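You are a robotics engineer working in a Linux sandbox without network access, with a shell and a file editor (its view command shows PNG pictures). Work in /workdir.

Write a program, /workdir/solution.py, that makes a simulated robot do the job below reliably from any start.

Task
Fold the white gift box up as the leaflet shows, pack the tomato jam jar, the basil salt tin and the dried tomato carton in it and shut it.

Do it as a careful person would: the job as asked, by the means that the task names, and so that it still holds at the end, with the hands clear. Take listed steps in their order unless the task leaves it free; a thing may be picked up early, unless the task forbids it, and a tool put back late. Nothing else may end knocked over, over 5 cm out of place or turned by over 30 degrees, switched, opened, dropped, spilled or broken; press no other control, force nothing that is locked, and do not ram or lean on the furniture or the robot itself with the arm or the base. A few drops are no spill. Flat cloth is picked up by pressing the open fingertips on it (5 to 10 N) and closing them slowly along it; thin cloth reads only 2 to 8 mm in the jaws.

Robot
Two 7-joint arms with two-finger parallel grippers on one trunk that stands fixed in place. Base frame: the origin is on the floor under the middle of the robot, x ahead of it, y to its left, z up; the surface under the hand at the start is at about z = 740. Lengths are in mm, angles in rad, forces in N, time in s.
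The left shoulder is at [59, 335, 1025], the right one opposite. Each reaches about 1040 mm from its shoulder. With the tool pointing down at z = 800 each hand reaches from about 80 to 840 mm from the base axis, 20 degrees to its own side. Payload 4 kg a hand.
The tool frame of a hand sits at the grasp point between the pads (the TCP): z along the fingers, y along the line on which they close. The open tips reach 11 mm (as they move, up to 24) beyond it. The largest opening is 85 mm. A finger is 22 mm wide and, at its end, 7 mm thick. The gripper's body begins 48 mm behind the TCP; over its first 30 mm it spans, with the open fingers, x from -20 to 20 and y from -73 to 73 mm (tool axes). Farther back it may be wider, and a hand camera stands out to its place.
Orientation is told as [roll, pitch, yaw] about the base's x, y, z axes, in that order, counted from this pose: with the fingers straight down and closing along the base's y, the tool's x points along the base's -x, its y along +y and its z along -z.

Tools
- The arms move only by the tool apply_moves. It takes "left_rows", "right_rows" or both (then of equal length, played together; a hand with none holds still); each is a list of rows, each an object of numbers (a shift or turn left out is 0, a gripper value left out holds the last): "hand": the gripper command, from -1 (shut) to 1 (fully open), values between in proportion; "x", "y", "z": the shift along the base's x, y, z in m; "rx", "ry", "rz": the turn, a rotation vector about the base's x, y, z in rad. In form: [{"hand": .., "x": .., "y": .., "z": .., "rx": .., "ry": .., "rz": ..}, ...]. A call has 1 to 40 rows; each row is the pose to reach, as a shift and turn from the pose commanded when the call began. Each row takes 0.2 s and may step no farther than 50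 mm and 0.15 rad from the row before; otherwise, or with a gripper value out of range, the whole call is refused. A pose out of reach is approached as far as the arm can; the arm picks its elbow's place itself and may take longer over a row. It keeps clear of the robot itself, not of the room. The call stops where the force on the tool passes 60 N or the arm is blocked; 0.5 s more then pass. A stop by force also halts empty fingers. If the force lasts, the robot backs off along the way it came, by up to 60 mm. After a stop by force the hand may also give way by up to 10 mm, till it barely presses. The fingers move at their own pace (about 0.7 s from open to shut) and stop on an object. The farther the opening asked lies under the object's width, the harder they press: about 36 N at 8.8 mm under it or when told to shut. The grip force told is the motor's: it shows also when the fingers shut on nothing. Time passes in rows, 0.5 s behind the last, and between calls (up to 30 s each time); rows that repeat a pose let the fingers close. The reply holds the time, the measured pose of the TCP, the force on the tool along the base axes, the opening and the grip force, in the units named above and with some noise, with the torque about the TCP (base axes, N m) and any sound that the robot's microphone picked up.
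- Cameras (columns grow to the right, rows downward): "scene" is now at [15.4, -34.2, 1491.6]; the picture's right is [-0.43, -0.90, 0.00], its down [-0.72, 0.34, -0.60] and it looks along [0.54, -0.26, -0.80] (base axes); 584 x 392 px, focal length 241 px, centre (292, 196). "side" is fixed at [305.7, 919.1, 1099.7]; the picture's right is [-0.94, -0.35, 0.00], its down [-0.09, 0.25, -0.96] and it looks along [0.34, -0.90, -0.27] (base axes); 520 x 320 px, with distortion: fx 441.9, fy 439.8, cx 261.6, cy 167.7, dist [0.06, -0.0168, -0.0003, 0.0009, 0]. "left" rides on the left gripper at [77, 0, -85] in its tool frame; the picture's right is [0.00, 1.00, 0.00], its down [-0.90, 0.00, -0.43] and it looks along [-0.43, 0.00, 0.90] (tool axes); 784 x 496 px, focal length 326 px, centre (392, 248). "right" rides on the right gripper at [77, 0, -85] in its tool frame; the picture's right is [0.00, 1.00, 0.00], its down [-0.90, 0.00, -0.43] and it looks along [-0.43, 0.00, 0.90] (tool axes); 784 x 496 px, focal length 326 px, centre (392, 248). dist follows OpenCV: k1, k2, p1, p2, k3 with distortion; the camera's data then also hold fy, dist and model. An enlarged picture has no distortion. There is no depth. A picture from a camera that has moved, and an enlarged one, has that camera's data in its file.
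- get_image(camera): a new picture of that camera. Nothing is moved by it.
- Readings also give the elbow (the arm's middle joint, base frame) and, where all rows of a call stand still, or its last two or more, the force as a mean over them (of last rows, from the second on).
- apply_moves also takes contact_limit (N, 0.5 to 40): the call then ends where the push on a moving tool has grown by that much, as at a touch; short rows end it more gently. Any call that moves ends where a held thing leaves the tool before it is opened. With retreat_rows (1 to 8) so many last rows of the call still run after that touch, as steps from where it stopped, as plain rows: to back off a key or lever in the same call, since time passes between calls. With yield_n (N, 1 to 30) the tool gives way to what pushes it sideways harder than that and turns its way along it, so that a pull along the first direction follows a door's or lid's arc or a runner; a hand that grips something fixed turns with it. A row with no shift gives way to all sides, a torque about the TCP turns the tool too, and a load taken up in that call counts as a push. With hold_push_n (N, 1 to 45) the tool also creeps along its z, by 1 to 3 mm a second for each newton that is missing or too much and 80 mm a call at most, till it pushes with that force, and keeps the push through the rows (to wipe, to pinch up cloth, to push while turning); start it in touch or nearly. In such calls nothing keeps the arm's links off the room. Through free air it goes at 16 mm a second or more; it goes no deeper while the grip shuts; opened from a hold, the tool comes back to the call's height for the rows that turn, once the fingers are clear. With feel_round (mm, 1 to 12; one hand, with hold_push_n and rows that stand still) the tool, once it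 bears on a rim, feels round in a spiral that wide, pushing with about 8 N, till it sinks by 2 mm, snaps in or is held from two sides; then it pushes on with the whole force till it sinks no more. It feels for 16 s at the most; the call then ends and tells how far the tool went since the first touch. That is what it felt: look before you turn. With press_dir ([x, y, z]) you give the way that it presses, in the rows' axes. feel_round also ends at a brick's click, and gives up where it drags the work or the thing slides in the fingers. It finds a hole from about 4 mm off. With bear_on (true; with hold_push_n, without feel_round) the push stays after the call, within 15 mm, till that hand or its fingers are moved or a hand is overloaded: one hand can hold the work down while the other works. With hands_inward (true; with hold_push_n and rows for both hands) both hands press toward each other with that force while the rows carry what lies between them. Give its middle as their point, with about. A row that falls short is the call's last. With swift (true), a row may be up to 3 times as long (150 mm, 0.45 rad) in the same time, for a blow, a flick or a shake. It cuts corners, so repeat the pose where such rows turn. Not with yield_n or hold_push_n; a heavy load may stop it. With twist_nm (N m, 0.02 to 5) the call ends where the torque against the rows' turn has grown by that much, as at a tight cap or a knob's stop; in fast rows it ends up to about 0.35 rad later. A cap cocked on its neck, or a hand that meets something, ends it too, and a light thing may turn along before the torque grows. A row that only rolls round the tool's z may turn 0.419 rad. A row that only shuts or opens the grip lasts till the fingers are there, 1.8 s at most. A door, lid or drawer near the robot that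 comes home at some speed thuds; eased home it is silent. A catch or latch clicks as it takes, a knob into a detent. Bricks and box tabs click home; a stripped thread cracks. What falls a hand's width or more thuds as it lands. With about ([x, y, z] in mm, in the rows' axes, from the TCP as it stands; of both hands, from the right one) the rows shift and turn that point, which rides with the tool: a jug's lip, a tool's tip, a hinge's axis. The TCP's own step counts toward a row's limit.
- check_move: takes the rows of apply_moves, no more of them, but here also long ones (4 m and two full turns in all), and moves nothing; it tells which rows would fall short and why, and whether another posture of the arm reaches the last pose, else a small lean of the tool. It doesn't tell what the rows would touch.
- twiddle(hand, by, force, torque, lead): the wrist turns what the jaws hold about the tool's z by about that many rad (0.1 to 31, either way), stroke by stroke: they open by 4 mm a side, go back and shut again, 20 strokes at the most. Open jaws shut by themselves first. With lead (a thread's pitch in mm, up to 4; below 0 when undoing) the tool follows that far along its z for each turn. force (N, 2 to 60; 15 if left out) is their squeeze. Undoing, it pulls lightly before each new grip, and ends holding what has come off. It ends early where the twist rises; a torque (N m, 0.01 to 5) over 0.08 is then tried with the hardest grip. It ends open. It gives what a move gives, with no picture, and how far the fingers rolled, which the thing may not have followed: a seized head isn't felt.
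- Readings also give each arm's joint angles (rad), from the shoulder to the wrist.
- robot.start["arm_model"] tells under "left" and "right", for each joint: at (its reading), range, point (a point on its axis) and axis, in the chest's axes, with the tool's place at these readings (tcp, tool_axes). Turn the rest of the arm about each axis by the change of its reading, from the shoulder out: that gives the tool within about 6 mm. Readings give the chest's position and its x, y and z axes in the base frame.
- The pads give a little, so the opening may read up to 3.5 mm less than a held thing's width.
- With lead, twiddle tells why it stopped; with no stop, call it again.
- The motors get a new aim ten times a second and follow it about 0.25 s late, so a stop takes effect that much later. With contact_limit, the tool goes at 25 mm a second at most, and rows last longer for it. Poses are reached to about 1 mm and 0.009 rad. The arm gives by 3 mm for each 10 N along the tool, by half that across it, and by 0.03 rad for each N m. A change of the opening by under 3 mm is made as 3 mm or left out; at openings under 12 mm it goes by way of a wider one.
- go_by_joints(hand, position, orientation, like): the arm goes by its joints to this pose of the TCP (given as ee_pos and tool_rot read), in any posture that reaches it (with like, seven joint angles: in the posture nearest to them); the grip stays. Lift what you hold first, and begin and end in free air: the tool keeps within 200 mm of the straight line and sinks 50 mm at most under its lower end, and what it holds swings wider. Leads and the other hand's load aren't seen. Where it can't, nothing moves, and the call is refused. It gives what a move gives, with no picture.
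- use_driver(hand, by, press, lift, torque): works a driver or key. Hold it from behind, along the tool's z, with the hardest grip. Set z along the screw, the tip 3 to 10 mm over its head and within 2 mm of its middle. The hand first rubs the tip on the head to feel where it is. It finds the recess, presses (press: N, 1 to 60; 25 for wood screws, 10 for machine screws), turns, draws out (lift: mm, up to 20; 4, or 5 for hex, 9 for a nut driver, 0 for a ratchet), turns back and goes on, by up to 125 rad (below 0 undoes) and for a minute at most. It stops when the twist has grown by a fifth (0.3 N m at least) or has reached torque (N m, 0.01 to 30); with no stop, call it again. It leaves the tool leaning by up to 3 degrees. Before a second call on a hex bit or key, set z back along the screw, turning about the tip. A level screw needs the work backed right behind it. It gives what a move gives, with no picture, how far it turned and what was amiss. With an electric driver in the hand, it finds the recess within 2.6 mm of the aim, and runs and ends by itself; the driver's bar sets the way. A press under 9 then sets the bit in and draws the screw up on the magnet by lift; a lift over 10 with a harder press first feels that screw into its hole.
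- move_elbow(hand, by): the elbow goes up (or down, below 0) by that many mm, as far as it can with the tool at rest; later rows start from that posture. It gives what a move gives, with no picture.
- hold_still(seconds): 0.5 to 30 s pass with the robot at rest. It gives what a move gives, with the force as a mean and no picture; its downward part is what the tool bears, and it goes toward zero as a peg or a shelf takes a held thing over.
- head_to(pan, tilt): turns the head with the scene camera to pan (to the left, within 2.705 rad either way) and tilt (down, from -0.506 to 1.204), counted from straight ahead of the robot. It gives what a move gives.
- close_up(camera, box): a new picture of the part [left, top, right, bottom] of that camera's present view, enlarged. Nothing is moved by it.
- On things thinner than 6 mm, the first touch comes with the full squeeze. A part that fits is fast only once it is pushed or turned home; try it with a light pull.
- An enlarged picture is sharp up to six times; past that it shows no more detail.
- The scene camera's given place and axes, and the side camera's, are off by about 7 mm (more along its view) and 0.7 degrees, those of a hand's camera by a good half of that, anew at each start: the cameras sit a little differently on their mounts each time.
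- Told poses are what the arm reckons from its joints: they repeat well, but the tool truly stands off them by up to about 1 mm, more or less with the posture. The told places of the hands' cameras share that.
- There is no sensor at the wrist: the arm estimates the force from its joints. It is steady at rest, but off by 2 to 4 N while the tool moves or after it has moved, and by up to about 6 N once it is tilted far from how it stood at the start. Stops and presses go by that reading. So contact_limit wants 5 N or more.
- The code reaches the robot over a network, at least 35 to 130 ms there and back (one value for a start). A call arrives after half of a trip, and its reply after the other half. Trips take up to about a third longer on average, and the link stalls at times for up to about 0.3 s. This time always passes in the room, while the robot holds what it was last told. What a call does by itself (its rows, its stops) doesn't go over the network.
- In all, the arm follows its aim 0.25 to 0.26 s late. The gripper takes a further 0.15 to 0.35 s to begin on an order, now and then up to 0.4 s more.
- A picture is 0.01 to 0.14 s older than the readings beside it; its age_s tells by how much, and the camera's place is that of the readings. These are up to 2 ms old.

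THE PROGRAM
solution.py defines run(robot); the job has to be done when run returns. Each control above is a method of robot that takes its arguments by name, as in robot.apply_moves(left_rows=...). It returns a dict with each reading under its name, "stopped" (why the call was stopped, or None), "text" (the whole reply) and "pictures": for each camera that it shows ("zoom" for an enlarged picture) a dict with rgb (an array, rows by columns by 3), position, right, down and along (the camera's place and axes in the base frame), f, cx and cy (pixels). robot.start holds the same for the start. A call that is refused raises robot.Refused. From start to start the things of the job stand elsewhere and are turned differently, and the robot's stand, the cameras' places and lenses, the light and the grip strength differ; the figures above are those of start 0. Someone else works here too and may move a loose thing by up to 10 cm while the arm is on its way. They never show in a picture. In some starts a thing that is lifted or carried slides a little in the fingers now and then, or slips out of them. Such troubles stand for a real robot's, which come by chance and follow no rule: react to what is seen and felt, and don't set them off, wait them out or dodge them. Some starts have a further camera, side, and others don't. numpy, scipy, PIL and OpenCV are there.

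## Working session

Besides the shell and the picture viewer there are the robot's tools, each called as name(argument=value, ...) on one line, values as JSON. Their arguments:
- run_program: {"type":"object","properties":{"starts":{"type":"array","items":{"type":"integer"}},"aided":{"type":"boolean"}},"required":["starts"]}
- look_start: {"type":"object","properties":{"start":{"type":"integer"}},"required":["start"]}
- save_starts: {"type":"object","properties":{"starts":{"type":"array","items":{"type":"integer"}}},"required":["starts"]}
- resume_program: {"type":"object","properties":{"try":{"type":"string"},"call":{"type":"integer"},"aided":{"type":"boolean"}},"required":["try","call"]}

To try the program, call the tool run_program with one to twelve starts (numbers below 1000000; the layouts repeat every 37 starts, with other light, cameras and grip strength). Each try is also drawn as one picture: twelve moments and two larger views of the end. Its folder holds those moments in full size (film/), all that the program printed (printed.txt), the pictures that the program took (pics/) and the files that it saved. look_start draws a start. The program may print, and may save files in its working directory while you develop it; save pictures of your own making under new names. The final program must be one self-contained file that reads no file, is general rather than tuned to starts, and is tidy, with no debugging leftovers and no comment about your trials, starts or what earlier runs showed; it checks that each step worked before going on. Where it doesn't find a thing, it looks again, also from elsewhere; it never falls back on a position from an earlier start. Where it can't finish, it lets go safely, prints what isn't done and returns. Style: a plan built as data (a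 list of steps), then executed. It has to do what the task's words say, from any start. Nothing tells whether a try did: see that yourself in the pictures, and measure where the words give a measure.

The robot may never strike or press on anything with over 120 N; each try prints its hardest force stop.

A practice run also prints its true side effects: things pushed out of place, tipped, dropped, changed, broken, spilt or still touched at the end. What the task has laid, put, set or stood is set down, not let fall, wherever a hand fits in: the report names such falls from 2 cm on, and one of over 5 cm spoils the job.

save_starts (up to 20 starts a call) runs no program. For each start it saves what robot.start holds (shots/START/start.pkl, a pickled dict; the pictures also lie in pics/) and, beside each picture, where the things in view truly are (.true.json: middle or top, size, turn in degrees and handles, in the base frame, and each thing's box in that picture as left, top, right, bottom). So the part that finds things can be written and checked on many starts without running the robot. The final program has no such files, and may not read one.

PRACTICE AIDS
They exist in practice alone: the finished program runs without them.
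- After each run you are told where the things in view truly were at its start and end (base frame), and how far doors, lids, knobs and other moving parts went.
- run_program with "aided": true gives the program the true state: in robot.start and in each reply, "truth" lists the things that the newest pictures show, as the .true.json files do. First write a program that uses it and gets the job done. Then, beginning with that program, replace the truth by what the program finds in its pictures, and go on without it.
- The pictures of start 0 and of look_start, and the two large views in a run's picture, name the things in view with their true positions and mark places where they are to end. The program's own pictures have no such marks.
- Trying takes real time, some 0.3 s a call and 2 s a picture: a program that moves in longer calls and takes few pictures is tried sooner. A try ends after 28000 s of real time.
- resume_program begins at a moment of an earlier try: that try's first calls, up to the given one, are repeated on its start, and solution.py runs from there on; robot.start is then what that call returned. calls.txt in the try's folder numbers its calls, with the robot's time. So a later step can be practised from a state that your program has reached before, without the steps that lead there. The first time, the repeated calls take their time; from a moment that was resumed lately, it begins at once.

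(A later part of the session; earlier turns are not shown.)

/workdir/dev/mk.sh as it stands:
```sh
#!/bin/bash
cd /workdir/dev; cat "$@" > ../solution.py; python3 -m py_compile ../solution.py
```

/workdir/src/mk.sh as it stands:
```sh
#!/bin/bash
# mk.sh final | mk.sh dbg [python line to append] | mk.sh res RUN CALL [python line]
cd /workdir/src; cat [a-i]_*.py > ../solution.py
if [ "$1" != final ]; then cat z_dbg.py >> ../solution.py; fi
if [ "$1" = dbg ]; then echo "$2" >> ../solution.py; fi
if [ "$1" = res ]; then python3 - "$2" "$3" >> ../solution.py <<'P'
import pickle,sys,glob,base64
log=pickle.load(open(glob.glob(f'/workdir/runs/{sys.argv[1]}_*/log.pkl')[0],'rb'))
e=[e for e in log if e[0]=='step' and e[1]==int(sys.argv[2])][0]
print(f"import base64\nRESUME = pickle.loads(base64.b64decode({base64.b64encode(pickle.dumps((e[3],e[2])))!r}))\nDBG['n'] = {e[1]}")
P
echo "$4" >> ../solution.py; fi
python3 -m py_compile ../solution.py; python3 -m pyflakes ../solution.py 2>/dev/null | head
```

run_program(starts=[4], aided=true)

```text
start 4: the program ran to its end; ended at 374 s after 143 calls; force stops 0; side effects: gift lid is still touched; gift flap is still touched; gift right dust is still touched; picture: runs/050_start4/film.png
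truly, at the start (base frame, mm): white gift box middle [597.0, 168.0, 741.0], turned 64.0 degrees; tomato jam jar middle [598.0, -97.0, 759.0], turned 9.0 degrees; white gift box inside top [596.0, 168.0, 743.0], turned 64.0 degrees; basil salt tin middle [475.0, -203.0, 753.0], turned -123.0 degrees; dried tomato carton middle [805.0, -182.0, 753.0], turned 0.0 degrees; white gift box back wall middle [502.0, 214.0, 741.0], turned to -0.0 degrees (shut 90.0, open 0.0); white gift box lid middle [412.0, 257.0, 741.0], turned to 0.0 degrees (shut 90.0, open 0.0); white gift box right back ear middle [551.0, 313.0, 741.0], turned to 0.0 degrees (shut 90.0, open 0.0); white gift box right lid wing middle [452.0, 349.0, 741.0], turned to 0.0 degrees (shut 90.0, open 0.0); white gift box left lid wing middle [365.0, 168.0, 741.0], turned to 0.0 degrees (shut 90.0, open 0.0); white gift box left back ear middle [455.0, 114.0, 741.0], turned to 0.0 degrees (shut 90.0, open 0.0); white gift box lid flap middle [325.0, 299.0, 741.0], turned to 0.0 degrees (shut 90.0, open 0.0); white gift box right side middle [645.0, 267.0, 741.0], turned to 0.0 degrees (shut 90.0, open 0.0); white gift box left side middle [549.0, 68.0, 741.0], turned to 0.0 degrees (shut 90.0, open 0.0); white gift box front wall middle [693.0, 122.0, 741.0], turned to -0.0 degrees (shut 90.0, open 0.0); white gift box right front ear middle [742.0, 221.0, 741.0], turned to -0.0 degrees (shut 90.0, open 0.0)
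truly, at the end (base frame, mm): white gift box middle [362.0, 186.0, 742.0], turned 86.0 degrees; tomato jam jar middle [598.0, -97.0, 759.0], turned 9.0 degrees; white gift box inside top [360.0, 186.0, 743.0], turned 86.0 degrees; basil salt tin middle [475.0, -203.0, 753.0], turned -123.0 degrees; dried tomato carton middle [805.0, -182.0, 753.0], turned 0.0 degrees; white gift box right side middle [368.0, 277.0, 765.0], turned to 78.6 degrees (shut 90.0, open 0.0); white gift box left side middle [356.0, 94.0, 765.0], turned to 77.2 degrees (shut 90.0, open 0.0); white gift box left front ear middle [438.0, 117.0, 771.0], turned to 84.1 degrees (shut 90.0, open 0.0); white gift box inner wall middle [469.0, 179.0, 810.0], turned to 33.0 degrees (shut 90.0, open 0.0); white gift box right front ear middle [446.0, 243.0, 771.0], turned to 84.9 degrees (shut 90.0, open 0.0); white gift box wall top middle [472.0, 179.0, 784.0], turned to 13.9 degrees (shut 90.0, open 0.0); white gift box front wall middle [457.0, 180.0, 761.0], turned to 54.1 degrees (shut 90.0, open 0.0); white gift box right back ear middle [267.0, 296.0, 763.0], turned to -28.6 degrees (shut 90.0, open 0.0); white gift box left back ear middle [252.0, 90.0, 763.0], turned to -24.9 degrees (shut 90.0, open 0.0); white gift box back wall middle [256.0, 193.0, 742.0], turned to -0.4 degrees (shut 90.0, open 0.0); white gift box right lid wing middle [159.0, 300.0, 742.0], turned to -0.0 degrees (shut 90.0, open 0.0)
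truly, parts that move: white gift box back wall turns from 90 (shut) to 0 (open) degrees: -0 at the start, -0.5 to 0.1 on the way, -0.4 at the end; white gift box lid turns from 90 (shut) to 0 (open) degrees: 0 at the start, 0 to 0.3 on the way, 0.2 at the end; white gift box right back ear turns from 90 (shut) to 0 (open) degrees: 0 at the start, -47 to 0.1 on the way, -28.6 at the end; white gift box right lid wing turns from 90 (shut) to 0 (open) degrees: 0 at the start, 0 to 0 on the way, -0 at the end; white gift box left lid wing turns from 90 (shut) to 0 (open) degrees: 0 at the start, 0 to 0 on the way, 0 at the end; white gift box left back ear turns from 90 (shut) to 0 (open) degrees: 0 at the start, -49.3 to 0.1 on the way, -24.9 at the end; white gift box lid flap turns from 90 (shut) to 0 (open) degrees: 0 at the start, 0 to 0 on the way, -0 at the end; white gift box right side turns from 90 (shut) to 0 (open) degrees: 0 at the start, 0 to 152.8 on the way, 78.6 at the end
10 t=30 find the blank x1  look 598,169,64.3  err 0.8,0.8,0.3 RS:6!0
24 t=54  to the work place x2  look 489,173,86.4  err 0.5,0.7,0.4 RS:7!-0
33 t=74 k the hand cameras x1
43 t=96 d up the left side x1  look 490,167,87.1 LS=82 LFE=-32 LBE=-34 err -0.1,0.6,0.1
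53 t=120  up the right side x1  look 492,170,87.3 RS=82 RFE=-31 RBE=-33 err -0.1,0.7,0.3
60 t=141 the left front ear x1  look 492,170,87.3 LFE=84 err 0.3,1.2,0.3
67 t=159 he right front ear x1  look 492,170,87.3 RFE=83 err 0.1,0.8,0.3
143 t=374  the front wall in x3  look 362,187,86.4 FW=54 WT=19 IW=28 LS=80 RS=77 LFE=84 RFE=83 err 0.0,1.0,0.4
Not done: roll the front wall in; fold in the left back ear; fold in the right back ear; find the table's edge; bring the lid onto the table; crease the left wing; crease the right wing; crease the flap; fold up the back wall; bring the tray near; pack the basil salt tin; pack the tomato jam jar; pack the dried tomato carton; shut the lid
```

```bash
cd /workdir; ls runs/050_start4; sed -n '1,200p' runs/050_start4/moves.txt | cut -c1-220 | head -100
```

```text
calls.txt
film
film.png
log.pkl
moves.txt
pics
printed.txt
solution.py
== find the blank
8 t=29.6 views_of_box:572 L[72.0,89.0,149.5] e0.9 f[0,1,0] R[-72.0,20.7,150.0] e0.4 f[0,0,0] elb-117 box597,168,64,0
  look 598,169,64.3  err 0.8,0.8,0.3 RS:6!0
== slide the blank to the work place
11 t=33.0 drag_blank:652 L[103.1,19.6,13.2] e0.9 f[-1,-1,-1] R[-103.4,-19.6,14.7] e0.9 f[1,1,1] elb-108 box597,168,64,0
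12 t=34.6 drag_blank:653 L[103.5,19.1,4.7] e5.8 f[-1,0,10] R[-102.2,-19.7,4.3] e5.4 f[-1,2,10] elb-106 box597,168,64,0
13 t=40.2 drag_blank:654 L[28.4,180.8,4.6] e8.0 f[3,-4,12] R[-132.1,45.6,4.4] e6.9 f[-1,-3,8] elb-127 box494,174,84,0
14 t=41.1 drag_blank:655 L[24.8,185.1,13.6] e0.8 f[-1,1,0] R[-134.3,50.2,14.1] e1.2 f[0,1,0] elb-128 box491,174,84,0
15 t=44.3 views_of_box:572 L[79.7,54.9,149.7] e0.4 f[1,0,0] R[-79.6,55.2,150.5] e0.7 f[-1,1,0] elb-149 box491,174,84,0
  look 491,174,84.0  err 0.3,-0.0,0.0 RS:8!-0
18 t=47.0 drag_blank:652 L[104.6,4.4,13.3] e0.8 f[1,0,1] R[-105.2,-4.3,13.6] e0.6 f[0,1,1] elb-119 box491,174,84,0
19 t=48.6 drag_blank:653 L[104.5,4.2,4.6] e5.7 f[0,3,13] R[-104.6,-4.3,4.5] e5.5 f[-2,2,8] elb-117 box491,174,84,0
20 t=51.0 drag_blank:654 L[100.0,17.8,4.5] e8.1 f[1,-7,10] R[-106.0,-8.0,4.7] e6.6 f[2,5,8] elb-126 box490,172,86,0
21 t=51.9 drag_blank:655 L[98.1,23.5,13.5] e0.7 f[0,0,0] R[-108.2,-10.4,13.9] e0.6 f[0,2,-1] elb-129 box489,172,86,0
22 t=54.3 views_of_box:572 L[79.3,54.6,149.9] e0.7 f[0,-1,1] R[-79.7,55.4,151.2] e1.2 f[0,-1,-1] elb-152 box489,172,86,0
  look 489,173,86.4  err 0.5,0.7,0.4 RS:7!-0
== check the hand cameras
25 t=58.7 calibrate:668 L[159.9,139.9,159.6] e0.4 f[-1,0,1] R[-159.5,140.3,160.3] e0.7 f[1,-1,0] elb-241 box489,172,86,0
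28 t=64.9 calibrate:668 L[159.5,-60.3,159.1] e1.1 f[-1,1,0] R[-159.6,-59.7,160.2] e0.6 f[2,1,0] elb-313 box489,172,86,0
31 t=73.5 views_of_box:572 L[79.0,60.0,149.5] e1.0 f[0,-1,0] R[-79.4,50.5,150.1] e0.7 f[0,1,1] elb-139 box489,172,86,0
== fold up the left side
34 t=76.3 fold_up:729 L[154.3,-0.3,12.7] e0.5 f[-1,0,-1] R[-0.3,0.1,12.3] e0.4 f[1,1,0] elb-99 box489,172,86,0
35 t=78.1 fold_up:730 L[154.1,0.2,12.9] e0.6 f[-1,0,-1] R[1.6,-0.2,7.0] e19.9 f[-8,7,28] elb-100 box490,173,87,0
36 t=79.5 lift_edge:699 L[154.3,-0.4,1.0] e4.1 f[0,1,8] R[1.8,-0.4,7.0] e19.9 f[-9,6,29] elb-99 box490,173,86,0
37 t=81.5 lift_edge:700 L[142.8,-0.7,1.2] e14.3 f[21,-1,8] R[1.0,-1.8,6.8] e19.8 f[-9,5,29] elb-100 box490,170,87,0
38 t=85.8 lift_edge:706 L[127.8,-0.2,31.9] e16.0 f[22,1,11] R[-0.2,-3.4,6.9] e20.1 f[-9,4,28] elb-100 box491,166,87,0 LS=39
39 t=90.2 bend_over:718 L[65.1,0.4,15.6] e14.5 f[9,8,28] R[-0.1,-3.5,6.9] e20.1 f[-8,3,27] elb-100 box491,166,87,0 LS=153 LFE=-47 LBE=-47
40 t=93.2 bend_over:719 L[118.6,0.1,38.4] e0.7 f[-2,0,0] R[0.1,-3.6,7.0] e20.1 f[-8,3,28] elb-100 box491,166,87,0 LS=82 LFE=-33 LBE=-33
41 t=95.8 views_of_box:572 L[79.9,58.9,150.1] e0.9 f[-1,-1,0] R[-80.1,50.5,150.2] e0.5 f[2,-1,1] elb-141 box490,166,87,0
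  look 490,167,87.1 LS=82 LFE=-32 LBE=-34 err -0.1,0.6,0.1
== fold up the right side
44 t=100.4 fold_up:729 L[-0.3,0.1,10.9] e1.1 f[0,0,1] R[-154.2,0.4,13.1] e0.5 f[0,1,1] elb-62 box490,166,87,0
45 t=102.1 fold_up:730 L[-0.2,0.4,6.6] e19.7 f[4,9,44] R[-154.1,1.0,13.3] e1.2 f[0,1,1] elb-62 box490,166,87,0
46 t=103.5 lift_edge:699 L[-0.2,0.3,6.7] e19.7 f[4,9,44] R[-153.9,1.0,0.4] e3.6 f[-1,2,8] elb-59 box490,166,87,0
47 t=105.5 lift_edge:700 L[-0.1,0.2,6.6] e19.6 f[4,9,44] R[-145.0,-0.7,0.8] e16.2 f[-22,4,13] elb-48 box490,166,87,0
48 t=109.5 lift_edge:706 L[2.1,-1.3,6.9] e20.1 f[7,6,43] R[-132.2,-2.1,30.6] e17.9 f[-25,6,13] elb-49 box492,169,87,0 RS=38
49 t=113.8 bend_over:718 L[2.3,-1.5,6.9] e20.1 f[7,6,43] R[-66.5,-0.5,16.0] e14.7 f[-13,7,24] elb-42 box492,169,87,0 RS=153 RFE=-49 RBE=-49
50 t=117.6 bend_over:719 L[2.3,-1.6,6.9] e20.1 f[7,6,43] R[-120.8,0.5,37.6] e0.9 f[1,1,1] elb-72 box492,169,87,0 RS=81 RFE=-33 RBE=-33
51 t=120.1 views_of_box:572 L[79.9,58.8,149.7] e0.5 f[0,-1,1] R[-79.3,50.5,150.4] e0.7 f[0,0,0] elb-144 box492,169,87,0
  look 492,170,87.3 RS=82 RFE=-31 RBE=-33 err -0.1,0.7,0.3
== fold in the left front ear
54 t=127.1 fold_ear:752 L[141.2,-116.5,19.9] e0.4 f[-1,0,-1] R[0.3,19.7,12.7] e0.8 f[1,1,-1] elb-76 box492,169,87,0
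55 t=128.7 fold_ear:753 L[141.0,-116.3,20.1] e0.2 f[-1,0,-1] R[1.1,19.4,6.1] e10.1 f[-3,2,14] elb-75 box492,169,87,0 LFE=-32
56 t=134.9 fold_ear:754 L[64.0,-43.8,20.4] e0.7 f[-1,0,0] R[1.4,19.3,6.1] e10.1 f[-2,2,14] elb-75 box493,169,87,0 LFE=162
57 t=137.7 fold_ear:755 L[61.4,-111.3,19.4] e0.8 f[-1,0,0] R[1.4,19.3,6.1] e10.1 f[-2,2,14] elb-75 box493,169,87,0 LFE=85
58 t=140.8 views_of_box:572 L[79.8,59.0,149.8] e0.3 f[-1,-1,1] R[-79.1,51.7,151.0] e1.3 f[1,0,0] elb-140 box492,169,87,0
  look 492,170,87.3 LFE=84 err 0.3,1.2,0.3
== fold in the right front ear
61 t=145.3 fold_ear:752 L[-0.3,19.9,11.7] e0.5 f[-1,0,0] R[-140.4,-115.9,20.4] e0.8 f[0,1,1] elb-83 box492,169,87,0
62 t=146.9 fold_ear:753 L[-0.2,19.2,6.1] e10.2 f[2,4,23] R[-140.6,-115.8,20.9] e1.1 f[0,1,1] elb-83 box492,169,87,0
63 t=153.1 fold_ear:754 L[-0.3,19.1,6.1] e10.2 f[2,4,22] R[-63.7,-43.5,20.6] e1.2 f[1,1,1] elb-42 box492,169,87,0 RFE=161
64 t=155.9 fold_ear:755 L[-0.4,19.0,6.1] e10.2 f[2,4,22] R[-61.0,-110.9,20.3] e0.4 f[2,3,0] elb-54 box492,169,87,0 RFE=84
65 t=159.1 views_of_box:572 L[79.8,58.9,150.0] e0.1 f[-1,-1,2] R[-79.4,51.9,150.8] e1.2 f[0,0,0] elb-140 box492,169,87,0
  look 492,170,87.3 RFE=83 err 0.1,0.8,0.3
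== roll the front wall in
69 t=171.2 roll_front:770 L[0.2,-205.5,24.7] e1.2 f[-1,-1,-1] R[0.8,35.5,19.8] e1.2 f[2,0,1] elb-68 box492,169,87,0
70 t=173.1 roll_front:771 L[0.0,-205.5,25.5] e0.5 f[-1,-1,0] R[1.5,34.0,7.4] e14.6 f[-5,3,22] elb-60 box493,170,87,0
71 t=175.3 roll_front:773 L[0.6,-202.3,0.8] e7.1 f[0,1,10] R[1.8,33.9,7.4] e14.6 f[-4,3,21] elb-60 box493,170,87,0
72 t=177.2 roll_front:774 L[1.0,-191.4,1.0] e13.8 f[2,-16,4] R[3.8,37.1,7.4] e15.1 f[-4,7,22] elb-59 box490,172,87,0
73 t=181.8 roll_front:775 L[0.5,-148.0,34.8] e2.2 f[0,-4,1] R[5.4,39.0,7.5] e16.1 f[-3,9,22] elb-59 box486,173,87,0 FW=9 WT=16 IW=59 LBE=-32
74 t=183.8 roll_front:776 L[-0.1,-198.7,40.2] e0.5 f[-1,0,-1] R[5.6,38.7,7.5] e16.0 f[-3,8,22] elb-58 box486,173,87,0 FW=0 WT=4 IW=28
75 t=185.0 roll_front:777 L[0.2,-198.9,10.0] e0.2 f[-1,0,0] R[5.6,38.6,7.5] e16.0 f[-2,8,22] elb-58 box486,173,87,0
76 t=188.1 roll_front:778 L[0.3,-142.2,23.1] e3.6 f[0,-7,0] R[5.7,38.2,7.3] e15.8 f[-2,8,22] elb-58 box486,173,87,0 FW=10 WT=16 IW=64
78 t=191.9 roll_front:781 L[-0.2,-91.6,54.4] e8.4 f[1,-4,10] R[2.9,43.4,7.3] e15.8 f[-2,7,21] elb-58 box487,173,87,0 FW=66 WT=19 IW=70
79 t=193.1 roll_front:782 L[0.0,-89.1,53.7] e14.1 f[1,-6,18] R[2.9,43.4,7.3] e15.8 f[-2,7,21] elb-58 box487,173,87,0 FW=68
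80 t=196.2 roll_front:783 L[-0.1,-89.3,53.7] e14.2 f[1,-6,18] R[0.9,-34.2,69.8] e1.4 f[0,1,1] elb-100 box486,173,87,0
81 t=198.2 roll_front:785 L[-0.1,-89.3,53.6] e14.1 f[0,-6,18] R[0.9,-36.8,47.8] e1.5 f[2,1,3] elb-91 box486,173,87,0
82 t=199.3 roll_front:785 L[-0.1,-89.3,53.6] e14.1 f[1,-6,18] R[0.4,-38.5,36.7] e0.9 f[2,1,2] elb-87 box486,173,87,0
83 t=200.5 roll_front:785 L[-0.1,-89.3,53.6] e14.1 f[0,-6,18] R[0.4,-44.7,28.4] e1.1 f[2,1,2] elb-85 box486,173,87,0
84 t=201.7 roll_front:785 L[-0.1,-89.3,53.6] e14.1 f[1,-6,18] R[-0.3,-52.3,21.1] e0.3 f[1,2,2] elb-85 box486,173,87,0
85 t=202.9 roll_front:785 L[-0.3,-91.9,53.0] e14.8 f[0,-11,15] R[2.1,-57.8,17.9] e4.8 f[0,7,3] elb-84 box486,173,87,0 FW=65 WT=21 IW=73
86 t=204.1 roll_front:788 L[-0.0,-90.1,48.5] e10.1 f[0,-9,8] R[2.3,-60.6,15.4] e6.1 f[0,9,5] elb-85 box472,174,87,0 FW=51 WT=23
87 t=205.3 roll_front:789 L[0.2,-91.1,48.0] e10.4 f[0,-11,7] R[2.3,-61.3,15.3] e10.1 f[-3,15,6] elb-86 box472,174,87,0
88 t=206.5 roll_front:790 L[1.1,-91.3,47.8] e10.5 f[0,-11,6] R[3.6,-63.9,14.8] e12.7 f[-2,17,6] elb-87 box473,175,87,0 FW=45 WT=29
89 t=208.2 roll_front:791 L[0.5,-87.9,38.0] e12.4 f[0,-14,7] R[4.4,-67.1,15.5] e10.0 f[1,12,3] elb-87 box456,177,86,0 FW=23 WT=40 IW=64 LS=80 RS=80
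90 t=211.1 roll_front:792 L[-0.2,-78.5,29.7] e0.3 f[0,0,1] R[0.1,-0.2,85.5] e0.7 f[1,2,0] elb-100 box430,180,85,0 FW=29 WT=18 IW=41 RFE=76
91 t=213.4 roll_front:793 L[0.2,-95.0,105.8] e0.3 f[-1,0,-1] R[0.0,-0.4,85.2] e0.4 f[1,2,0] elb-100 box430,180,85,0
93 t=223.8 views_of_box:572 L[79.0,63.5,149.8] e0.6 f[1,0,0] R[-78.5,46.8,150.0] e1.0 f[1,0,1] elb-137 box430,180,85,0 RBE=-31
  look 430,181,85.1 FW=64 WT=5 IW=6 LS=81 RS=80 LFE=83 RFE=75 err 0.2,0.8,0.1 FW:64!29 WT:5!18 IW:6!41
97 t=260.1 roll_front:770 L[-0.1,-205.9,25.3] e0.5 f[1,0,0] R[0.9,35.2,20.0] e1.0 f[1,0,1] elb-47 box429,179,85,0
98 t=261.9 roll_front:771 L[-0.3,-205.6,25.9] e0.5 f[1,1,0] R[1.8,34.3,7.3] e14.5 f[-6,4,25] elb-39 box430,180,85,0
99 t=262.9 roll_front:777 L[-0.7,-198.8,10.6] e1.0 f[-1,0,0] R[1.9,34.2,7.3] e14.5 f[-5,4,25] elb-39 box430,180,85,0
100 t=266.1 roll_front:778 L[-0.4,-138.8,21.5] e0.8 f[0,-1,0] R[2.2,34.1,7.3] e14.5 f[-5,4,25] elb-39 box430,180,85,0 FW=36
102 t=270.0 roll_front:781 L[0.3,-91.0,47.5] e3.3 f[0,-6,0] R[4.1,34.1,7.2] e14.5 f[-3,3,24] elb-39 box430,181,85,0 FW=93 LFE=108 RFE=108
103 t=271.2 roll_front:782 L[0.1,-88.6,45.3] e6.8 f[0,-9,7] R[5.0,34.7,7.4] e14.9 f[-2,3,24] elb-39 box429,181,85,0 LFE=127 LBE=-30 RFE=126 RBE=-33
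104 t=274.4 roll_front:783 L[-0.4,-85.1,45.0] e4.6 f[1,-2,8] R[0.3,-34.2,69.2] e0.5 f[1,3,2] elb-83 box421,182,84,0 FW=89 WT=14 IW=34 LFE=90 RFE=90 RBE=-29
105 t=276.2 roll_front:785 L[-0.4,-85.0,45.1] e4.6 f[1,-2,9] R[0.7,-37.1,47.1] e0.8 f[1,1,2] elb-73 box421,182,84,0
106 t=277.4 roll_front:785 L[-0.4,-85.0,45.1] e4.6 f[1,-2,8] R[1.1,-38.2,36.4] e1.5 f[1,1,3] elb-68 box421,182,84,0
107 t=278.6 roll_front:785 L[-0.4,-84.9,45.1] e4.5 f[1,-2,8] R[0.4,-43.9,27.7] e0.6 f[1,2,2] elb-66 box421,182,84,0
108 t=279.9 roll_front:785 L[-0.4,-84.9,45.1] e4.5 f[1,-2,8] R[1.0,-52.2,21.1] e1.1 f[2,3,3] elb-64 box421,182,84,0
109 t=281.1 roll_front:785 L[-0.3,-85.7,45.0] e4.8 f[0,-3,8] R[1.6,-61.7,17.8] e1.8 f[2,4,2] elb-65 box421,182,85,0 WT=11 IW=30
110 t=282.4 roll_front:788 L[-0.1,-86.2,44.9] e5.0 f[0,-4,7] R[1.4,-62.3,16.7] e4.7 f[1,8,5] elb-65 box421,182,85,0
111 t=283.6 roll_front:789 L[-0.0,-87.3,45.1] e5.8 f[0,-6,7] R[1.9,-63.1,16.2] e8.4 f[0,13,6] elb-66 box421,182,85,0 FW=86
112 t=284.7 roll_front:790 L[0.5,-88.8,45.3] e7.0 f[1,-8,6] R[2.9,-66.4,16.1] e10.3 f[0,16,6] elb-67 box426,182,85,0 FW=90 WT=10 IW=28
113 t=286.5 roll_front:791 L[0.6,-88.1,44.9] e17.9 f[1,-11,22] R[2.9,-66.2,16.1] e10.5 f[0,16,5] elb-67 box426,182,85,0 LFE=95 RFE=95
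114 t=289.3 roll_front:792 L[0.3,-84.5,44.7] e16.1 f[1,-7,25] R[0.2,0.2,85.1] e0.6 f[1,0,1] elb-84 box426,182,85,0 FW=95 WT=13 IW=32 LFE=128 RFE=125
115 t=291.7 roll_front:793 L[-0.4,-94.8,106.0] e0.6 f[0,1,0] R[0.3,-0.1,85.0] e0.4 f[1,0,1] elb-84 box391,186,84,0 FW=53 LFE=85 RFE=84
117 t=302.2 views_of_box:572 L[79.4,60.2,150.0] e0.7 f[0,-1,0] R[-78.1,39.5,149.9] e0.5 f[-1,0,-1] elb-142 box391,186,85,0
  look 391,187,84.8 FW=53 WT=14 IW=31 LS=80 RS=79 LFE=84 RFE=83 err 0.1,0.7,-0.2
121 t=331.8 roll_front:770 L[-0.3,-206.2,25.8] e0.5 f[-1,-1,0] R[0.5,34.9,19.5] e0.7 f[2,1,2] elb-39 box391,185,85,0
```

```bash
cd /workdir; ls src; wc -l src/*; cat mk.sh
```

```text
a_head.py
b_model.py
c_see.py
d_goods.py
e_arms.py
f_job.py
g_fold.py
h_pack.py
i_plan.py
mk.sh
z_dbg.py
   50 src/a_head.py
  132 src/b_model.py
  153 src/c_see.py
   73 src/d_goods.py
  132 src/e_arms.py
   58 src/f_job.py
  325 src/g_fold.py
  131 src/h_pack.py
   88 src/i_plan.py
   13 src/mk.sh
   89 src/z_dbg.py
 1244 totalcat: mk.sh: No such file or directory
```

```bash
cd /workdir/src; cat a_head.py b_model.py c_see.py
```

```text
"""Fold the white gift box from its flat blank, pack the three goods in it and shut it.

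Lengths are in mm and angles in degrees. The box's own axes are u (across, to the robot's left when
the lid points at the robot), v (from the front wall to the lid) and w (up from the table).
"""
import math
from dataclasses import dataclass, field, replace
from functools import partial
from typing import Callable, NamedTuple

import cv2
import numpy as np
from scipy.ndimage import map_coordinates
from scipy.spatial.transform import Rotation

TABLE = 740.0
HANDS = ("left", "right")
SIGN = {"left": 1, "right": -1}
OTHER = {"left": "right", "right": "left"}


class Stuck(Exception):
    """A move or a look did not give what the step needs."""


def vec(*values):
    return np.array(values, float)


def unit(v):
    return v / np.maximum(np.linalg.norm(v, axis=-1, keepdims=True), 1e-9)


def cos(deg):
    return math.cos(math.radians(deg))


def sin(deg):
    return math.sin(math.radians(deg))


def wrap(deg, span=360):
    return (deg + span / 2) % span - span / 2


def turn(axis, deg):
    """Rotation matrix about "x", "y", "z" or a unit vector."""
    x, y, z = np.eye(3)["xyz".index(axis)] if isinstance(axis, str) else axis
    k = np.array([[0, -z, y], [z, 0, -x], [-y, x, 0]])
    return np.eye(3) + sin(deg) * k + (1 - cos(deg)) * k @ k


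# ---------------------------------------------------------------- the box

CARD = 3.0


class Panel:
    """One convex panel of the blank, as it lies flat, hinged on its parent along its first edge."""

    def __init__(self, parent, outline):
        self.parent = parent
        self.corners = np.array([(u, v, CARD / 2) for u, v in outline], float)
        along = unit(np.roll(self.corners, -1, 0) - self.corners)
        normals = np.cross(along, [0, 0, 1])
        self.normals = normals * np.sign((self.corners[0] - self.corners.mean(0)) @ normals[0])
        self.along = along
        self.axis = np.cross([0, 0, 1], self.normals[0])
        self.creased = np.zeros(len(outline), bool)
        self.creased[0] = parent is not None
        self.planes = np.vstack([self.normals, [0, 0, 1], [0, 0, -1]])
        self.limits = np.r_[(self.normals * self.corners).sum(1), CARD, 0]


def blank():
    def strip(v0, half0, v1, half1):
        return [(-half0, v0), (half0, v0), (half1, v1), (-half1, v1)]

    panels = {
        "base": Panel(None, strip(-81.5, 86.5, 81.5, 86.5)),
        "front wall": Panel("base", strip(-81.5, 87.8, -129.7, 87.8)),
        "wall top": Panel("front wall", strip(-129.7, 83.5, -136.5, 83.5)),
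        "inner wall": Panel("wall top", strip(-136.5, 83.5, -181.3, 80.5)),
        "back wall": Panel("base", strip(81.5, 86.5, 129.4, 86.5)),
        "lid": Panel("back wall", strip(129.4, 82, 282.6, 82)),
        "flap": Panel("lid", strip(282.6, 76.5, 321.6, 65)),
    }
    for hand, s in SIGN.items():
        for name, parent, outline in (
            ("side", "base", [(86.5, -78.2), (86.5, 78.2), (134.6, 78.2), (134.6, -78.2)]),
            ("front ear", f"{hand} side", [(89.5, -78.2), (132, -78.2), (132, -117), (122, -137), (89.5, -137)]),
            ("back ear", f"{hand} side", [(89.5, 78.2), (132, 78.2), (132, 112), (122, 132), (89.5, 132)]),
            ("wing", "lid", [(82, 274.5), (82, 135), (89, 137), (97, 142), (105, 150), (121.5, 178), (121.5, 259)]),
        ):
            panels[f"{hand} {name}"] = Panel(parent, [(s * u, v) for u, v in outline])
    for panel in list(panels.values())[1:]:
        parent = panels[panel.parent]
        parent.creased[np.argmin(parent.normals @ panel.normals[0])] = True
    return panels


PANELS = blank()
CREASES = [name for name in PANELS if name != "base"]


@dataclass
class Box:
    """Where the box stands and how far each crease is folded."""
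    x: float
    y: float
    yaw: float
    folds: dict = field(default_factory=lambda: dict.fromkeys(CREASES, 0.0))

    def folded(self, changes):
        return replace(self, folds={**self.folds, **changes})

    def at(self, u, v, w):
        return vec(self.x, self.y, TABLE) + turn("z", self.yaw) @ vec(u, v, w)

    def local(self, point):
        return (point - vec(self.x, self.y, TABLE)) @ turn("z", self.yaw)

    def placings(self):
        """For each panel, the rotation and shift that take it from the flat blank into the room."""
        placed = {"base": (turn("z", self.yaw), vec(self.x, self.y, TABLE))}
        for name in CREASES:
            panel = PANELS[name]
            r, t = placed[panel.parent]
            bend = turn(panel.axis, self.folds[name])
            placed[name] = r @ bend, t + r @ (panel.corners[0] - bend @ panel.corners[0])
        return placed


def first_hits(placed, eye, points):
    """For the rays from eye through the points: the panel each meets first (-1: none), and whether on white card."""
    nearest = np.full(len(points), np.inf)
    index = np.full(len(points), -1)
    white = np.zeros(len(points), bool)
    for i, (name, panel) in enumerate(PANELS.items()):
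        r, t = placed[name]
        planes = panel.planes @ r.T
        slope = (points - eye) @ planes.T
        reach = (panel.limits - planes @ (eye - t)) / np.where(slope == 0, 1e-12, slope)
        entries = np.where(slope < 0, reach, -np.inf)
        enter = entries.max(1)
        met = (enter < np.where(slope < 0, np.inf, reach).min(1)) & (enter > 0) & (enter < nearest)
        nearest[met], index[met] = enter[met], i
        white[met] = np.r_[panel.creased, True, True][entries.argmax(1)[met]]
    return index, white


def outline_marks(placed, eye, spacing):
    """Points where white card ends as seen from eye: their panels, flat-blank places and outward directions."""
    marks = []
    for i, (name, panel) in enumerate(PANELS.items()):
        r, t = placed[name]
        seen_from = (eye - t) @ r
        face = vec(0, 0, math.copysign(CARD / 2, seen_from[2] - CARD / 2))
        for k, (a, b) in enumerate(zip(panel.corners, np.roll(panel.corners, -1, 0))):
            count = max(1, round(np.linalg.norm(b - a) / spacing))
            line = a + (b - a) * ((np.arange(count) + 0.5) / count)[:, None]
            across = unit(np.cross(line - seen_from, panel.along[k]))
            if not panel.creased[k]:
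                sides = [(line + face, across * np.sign(across @ panel.normals[k])[:, None], 1.0)]
            elif k == 0 and panel.parent:
                sides = [(line + s * across * CARD / 2, s * across, 2.2) for s in (1, -1)]
            else:
                continue
            for flat, out, depth in sides:
                marks.append((np.full(count, i), flat, flat @ r.T + t, out @ r.T, np.full(count, depth)))
    index, flat, points, out, depth = (np.concatenate(column) for column in zip(*marks))
    inner, inner_white = first_hits(placed, eye, points - out * depth[:, None])
    _, outer_white = first_hits(placed, eye, points + out * 1.6)
    parents = np.array([list(PANELS).index(panel.parent or "base") for panel in PANELS.values()])
    own = (inner == index) | ((depth > 1) & (inner == parents[index]))
    keep = own & inner_white & ~outer_white
    return index[keep], flat[keep], out[keep]


def in_room(placed, index, flat):
    turns, shifts = (np.array(column) for column in zip(*placed.values()))
    return np.einsum("nij,nj->ni", turns[index], flat) + shifts[index]


# ---------------------------------------------------------------- seeing

MOUNT_DOUBT = vec(4, 4, 4, 0.007, 0.007, 0.007)
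ROUNDS = ((12, 4), (8, 2.5), (5, 1.5), (3, 0.8), (3, 0.6))
SCANS = {"front wall": (-4, 110, 3), "wall top": (-4, 120, 4), "back wall": (-4, 100, 1.5), "lid": (-12, 100, 1.5)}


class View:
    """One picture, with the camera's told place and the mount's estimated error (a shift and a turn)."""

    def __init__(self, camera, picture, mount):
        self.camera, self.mount = camera, mount
        self.told = vec(*picture["position"])
        self.axes = vec(picture["right"], picture["down"], picture["along"])
        self.f, self.centre = picture["f"], vec(picture["cx"], picture["cy"]) - 0.5
        rgb = np.asarray(picture["rgb"], np.float32)
        self.blue = cv2.GaussianBlur(rgb[..., 2], (0, 0), 0.6)
        red, green, blue = np.moveaxis(np.log(cv2.GaussianBlur(rgb, (0, 0), 1.0) + 4), -1, 0)
        rows, columns = np.indices(red.shape)
        self.free = np.ones(red.shape, bool)
        if camera in HANDS:
            self.free = rows < 282 + np.maximum(0, 0.5 * (np.abs(columns - self.centre[0]) - 50))
        self.tint = np.dstack([green - red, blue - green])
        wooden = self.free & (blue - red < -0.4) & (blue - red > -1.0)
        self.wood = np.median(self.tint[wooden], 0) if wooden.any() else vec(-0.3, -0.35)
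        bright = self.blue / np.median(self.blue[wooden]) if wooden.any() else self.blue / 60
        self.white = np.clip(((blue - red) - self.wood.sum() - 0.14) / 0.2, 0, 1) * np.clip((bright - 0.6) / 0.3, 0, 1)

    def eye(self, mount=None):
        return self.told + (self.mount if mount is None else mount)[:3] @ self.axes

    def project(self, points, mount=None):
        mount = self.mount if mount is None else mount
        p = (points - self.eye(mount)) @ (Rotation.from_rotvec(mount[3:]).as_matrix() @ self.axes).T
        return self.centre + self.f * p[..., :2] / np.maximum(p[..., 2:], 1)

    def on_level(self, pixel, z):
        ray = np.r_[(pixel - self.centre) / self.f, 1] @ Rotation.from_rotvec(self.mount[3:]).as_matrix() @ self.axes
        return self.eye() + ray * (z - self.eye()[2]) / ray[2]

    @staticmethod
    def read(layer, pixels, order=1):
        return map_coordinates(layer, [pixels[..., 1], pixels[..., 0]], np.float32, order)


def match_edges(box, view, reach, spacing=5.0):
    """Look across the model's outline, up to reach each way, for the nearest step from white card to darker."""
    placed = box.placings()
    index, flat, out = outline_marks(placed, view.eye(), spacing)
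    points = in_room(placed, index, flat)
    pixels = view.project(points)
    per_mm = view.project(points + out) - pixels
    shown = (view.read(view.free, pixels + 4 * per_mm, 0) > 0) & (view.read(view.free, pixels - 4 * per_mm, 0) > 0)
    index, flat, pixels, per_mm = index[shown], flat[shown], pixels[shown], per_mm[shown]
    steps = np.arange(-reach - 2, reach + 2.01, 0.25)
    line = pixels[:, None] + steps[None, :, None] * per_mm[:, None]
    blue, white = view.read(view.blue, line), view.read(view.white, line)
    drop = blue[:, 4:-12] - blue[:, 12:-4]
    peak = (drop[:, 1:-1] >= drop[:, :-2]) & (drop[:, 1:-1] > drop[:, 2:])
    good = peak & (drop[:, 1:-1] > 0.14 * blue[:, 5:-13]) & (white[:, 1:-17] > 0.4) & (white[:, 15:-3] < 0.9)
    misses = np.where(good, steps[9:-9], np.inf)
    miss = np.take_along_axis(misses, np.abs(misses).argmin(1)[:, None], 1)[:, 0]
    return index, flat, pixels, per_mm, miss


def fit_box(box, views, doubts, calibrate=False, rounds=ROUNDS):
    """Fit place and folds (doubts: how unsure each is) to the pictures; with calibrate also the cameras' mounts."""
    mounts = {view.camera: view.mount for view in views} if calibrate else {}
    prior = np.r_[box.x, box.y, box.yaw, [box.folds[name] for name in doubts], np.zeros(6 * len(mounts))]
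    spread = np.r_[30, 30, 15, list(doubts.values()), np.tile(MOUNT_DOUBT, len(mounts))]
    state = np.r_[prior[:3 + len(doubts)], np.ravel(list(mounts.values()))]

    def unpack(values):
        fitted = Box(*values[:3], {**box.folds, **dict(zip(doubts, values[3:]))})
        return fitted, dict(zip(mounts, values[3 + len(doubts):].reshape(-1, 6)))

    def misfit(values, matches):
        fitted, tried = unpack(values)
        placed = fitted.placings()
        return np.concatenate([
            ((view.project(in_room(placed, index, flat), tried.get(view.camera)) - pixels) * per_mm).sum(1)
            / (per_mm ** 2).sum(1) - miss for view, (index, flat, pixels, per_mm, miss) in zip(views, matches)])

    for reach, scale in rounds:
        matches = [match_edges(unpack(state)[0], view, reach) for view in views]
        matches = [[column[np.isfinite(match[-1])] for column in match] for match in matches]
        errors = misfit(state, matches)
        slopes = np.column_stack([(misfit(state + nudge, matches) - errors) * 100 for nudge in np.diag(spread / 100)])
        offset, step = (state - prior) / spread, np.zeros(len(state))
        for _ in range(6):
            weights = 1 / (scale ** 2 + (errors + slopes @ step) ** 2) / 2
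            step = -np.linalg.solve((slopes.T * weights) @ slopes + np.eye(len(state)), (slopes.T * weights) @ errors + offset)
        state = state + step * spread
        for camera, mount in unpack(state)[1].items():
            mounts[camera][:] = mount
    return unpack(state)[0]


def agreement(box, views, names=PANELS, within=1.5):
    """How many of these panels' outline marks lie on an edge in the pictures, and how many marks show."""
    wanted = [list(PANELS).index(name) for name in names]
    misses = np.concatenate([miss[np.isin(index, wanted)]
                             for index, *_, miss in (match_edges(box, view, 3) for view in views)])
    return int((np.abs(misses) < within).sum()), len(misses)


def search_box(box, views, radius, swing):
    """The places within radius and swing of box at which white lies just inside its outline and none outside."""
    offsets = np.arange(-radius, radius + 1, 12.0)
    shifts = np.stack(np.meshgrid(offsets, offsets, [0]), -1).reshape(-1, 1, 3)
    found = []
    for yaw in box.yaw + np.arange(-swing, swing + 1, 4.0):
        turned = replace(box, yaw=yaw)
        placed = turned.placings()
        score = 0
        for view in views:
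            index, flat, out = outline_marks(placed, view.eye(), 25)
            points = in_room(placed, index, flat)
            sides = [view.project(points + s * 8 * out + shifts) for s in (-1, 1)]
            shown = view.read(view.free, sides[0], 0) * view.read(view.free, sides[1], 0)
            score = score + (shown * (view.read(view.white, sides[0], 0) - view.read(view.white, sides[1], 0))).sum(1)
        best = score.argmax()
        found.append((score[best], replace(turned, x=box.x + shifts[best, 0, 0], y=box.y + shifts[best, 0, 1])))
    return [place for _, place in sorted(found, key=lambda pair: -pair[0])[:3]]


def fit_score(box, views):
    met, shown = agreement(box, views, within=2.0)
    return met - 0.7 * (shown - met)


def scan_fold(box, views, name):
    """The box with this crease at the angle that explains the pictures best."""
    low, high, step = SCANS.get(name, (-60 if "ear" in name else -4, 176, 4))
    now = box.folds[name]
    return max((box.folded({name: angle}) for angle in [now, *np.arange(low, high, step)]),
               key=lambda tried: fit_score(tried, views) - 0.03 * abs(tried.folds[name] - now))


def read_box(box, views, expected):
    """Fit the box to the pictures, given that the creases in expected may have gone there or anywhere else."""
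    fits = []
    for start in [box.folded(expected), box] if expected else [box]:
        doubts = {name: 8 if name in expected or abs(start.folds[name]) > 5 else 1.5 for name in CREASES}
        fitted = fit_box(start, views, doubts)
        for name in expected:
            met, shown = agreement(fitted, views, [name])
            if met <= 0.6 * shown:
                fitted = scan_fold(fitted, views, name)
        fits.append(fit_box(fitted, views, doubts, rounds=ROUNDS[2:]))
    return max(fits, key=lambda fitted: fit_score(fitted, views) + 5 * (fitted is fits[0]))
```

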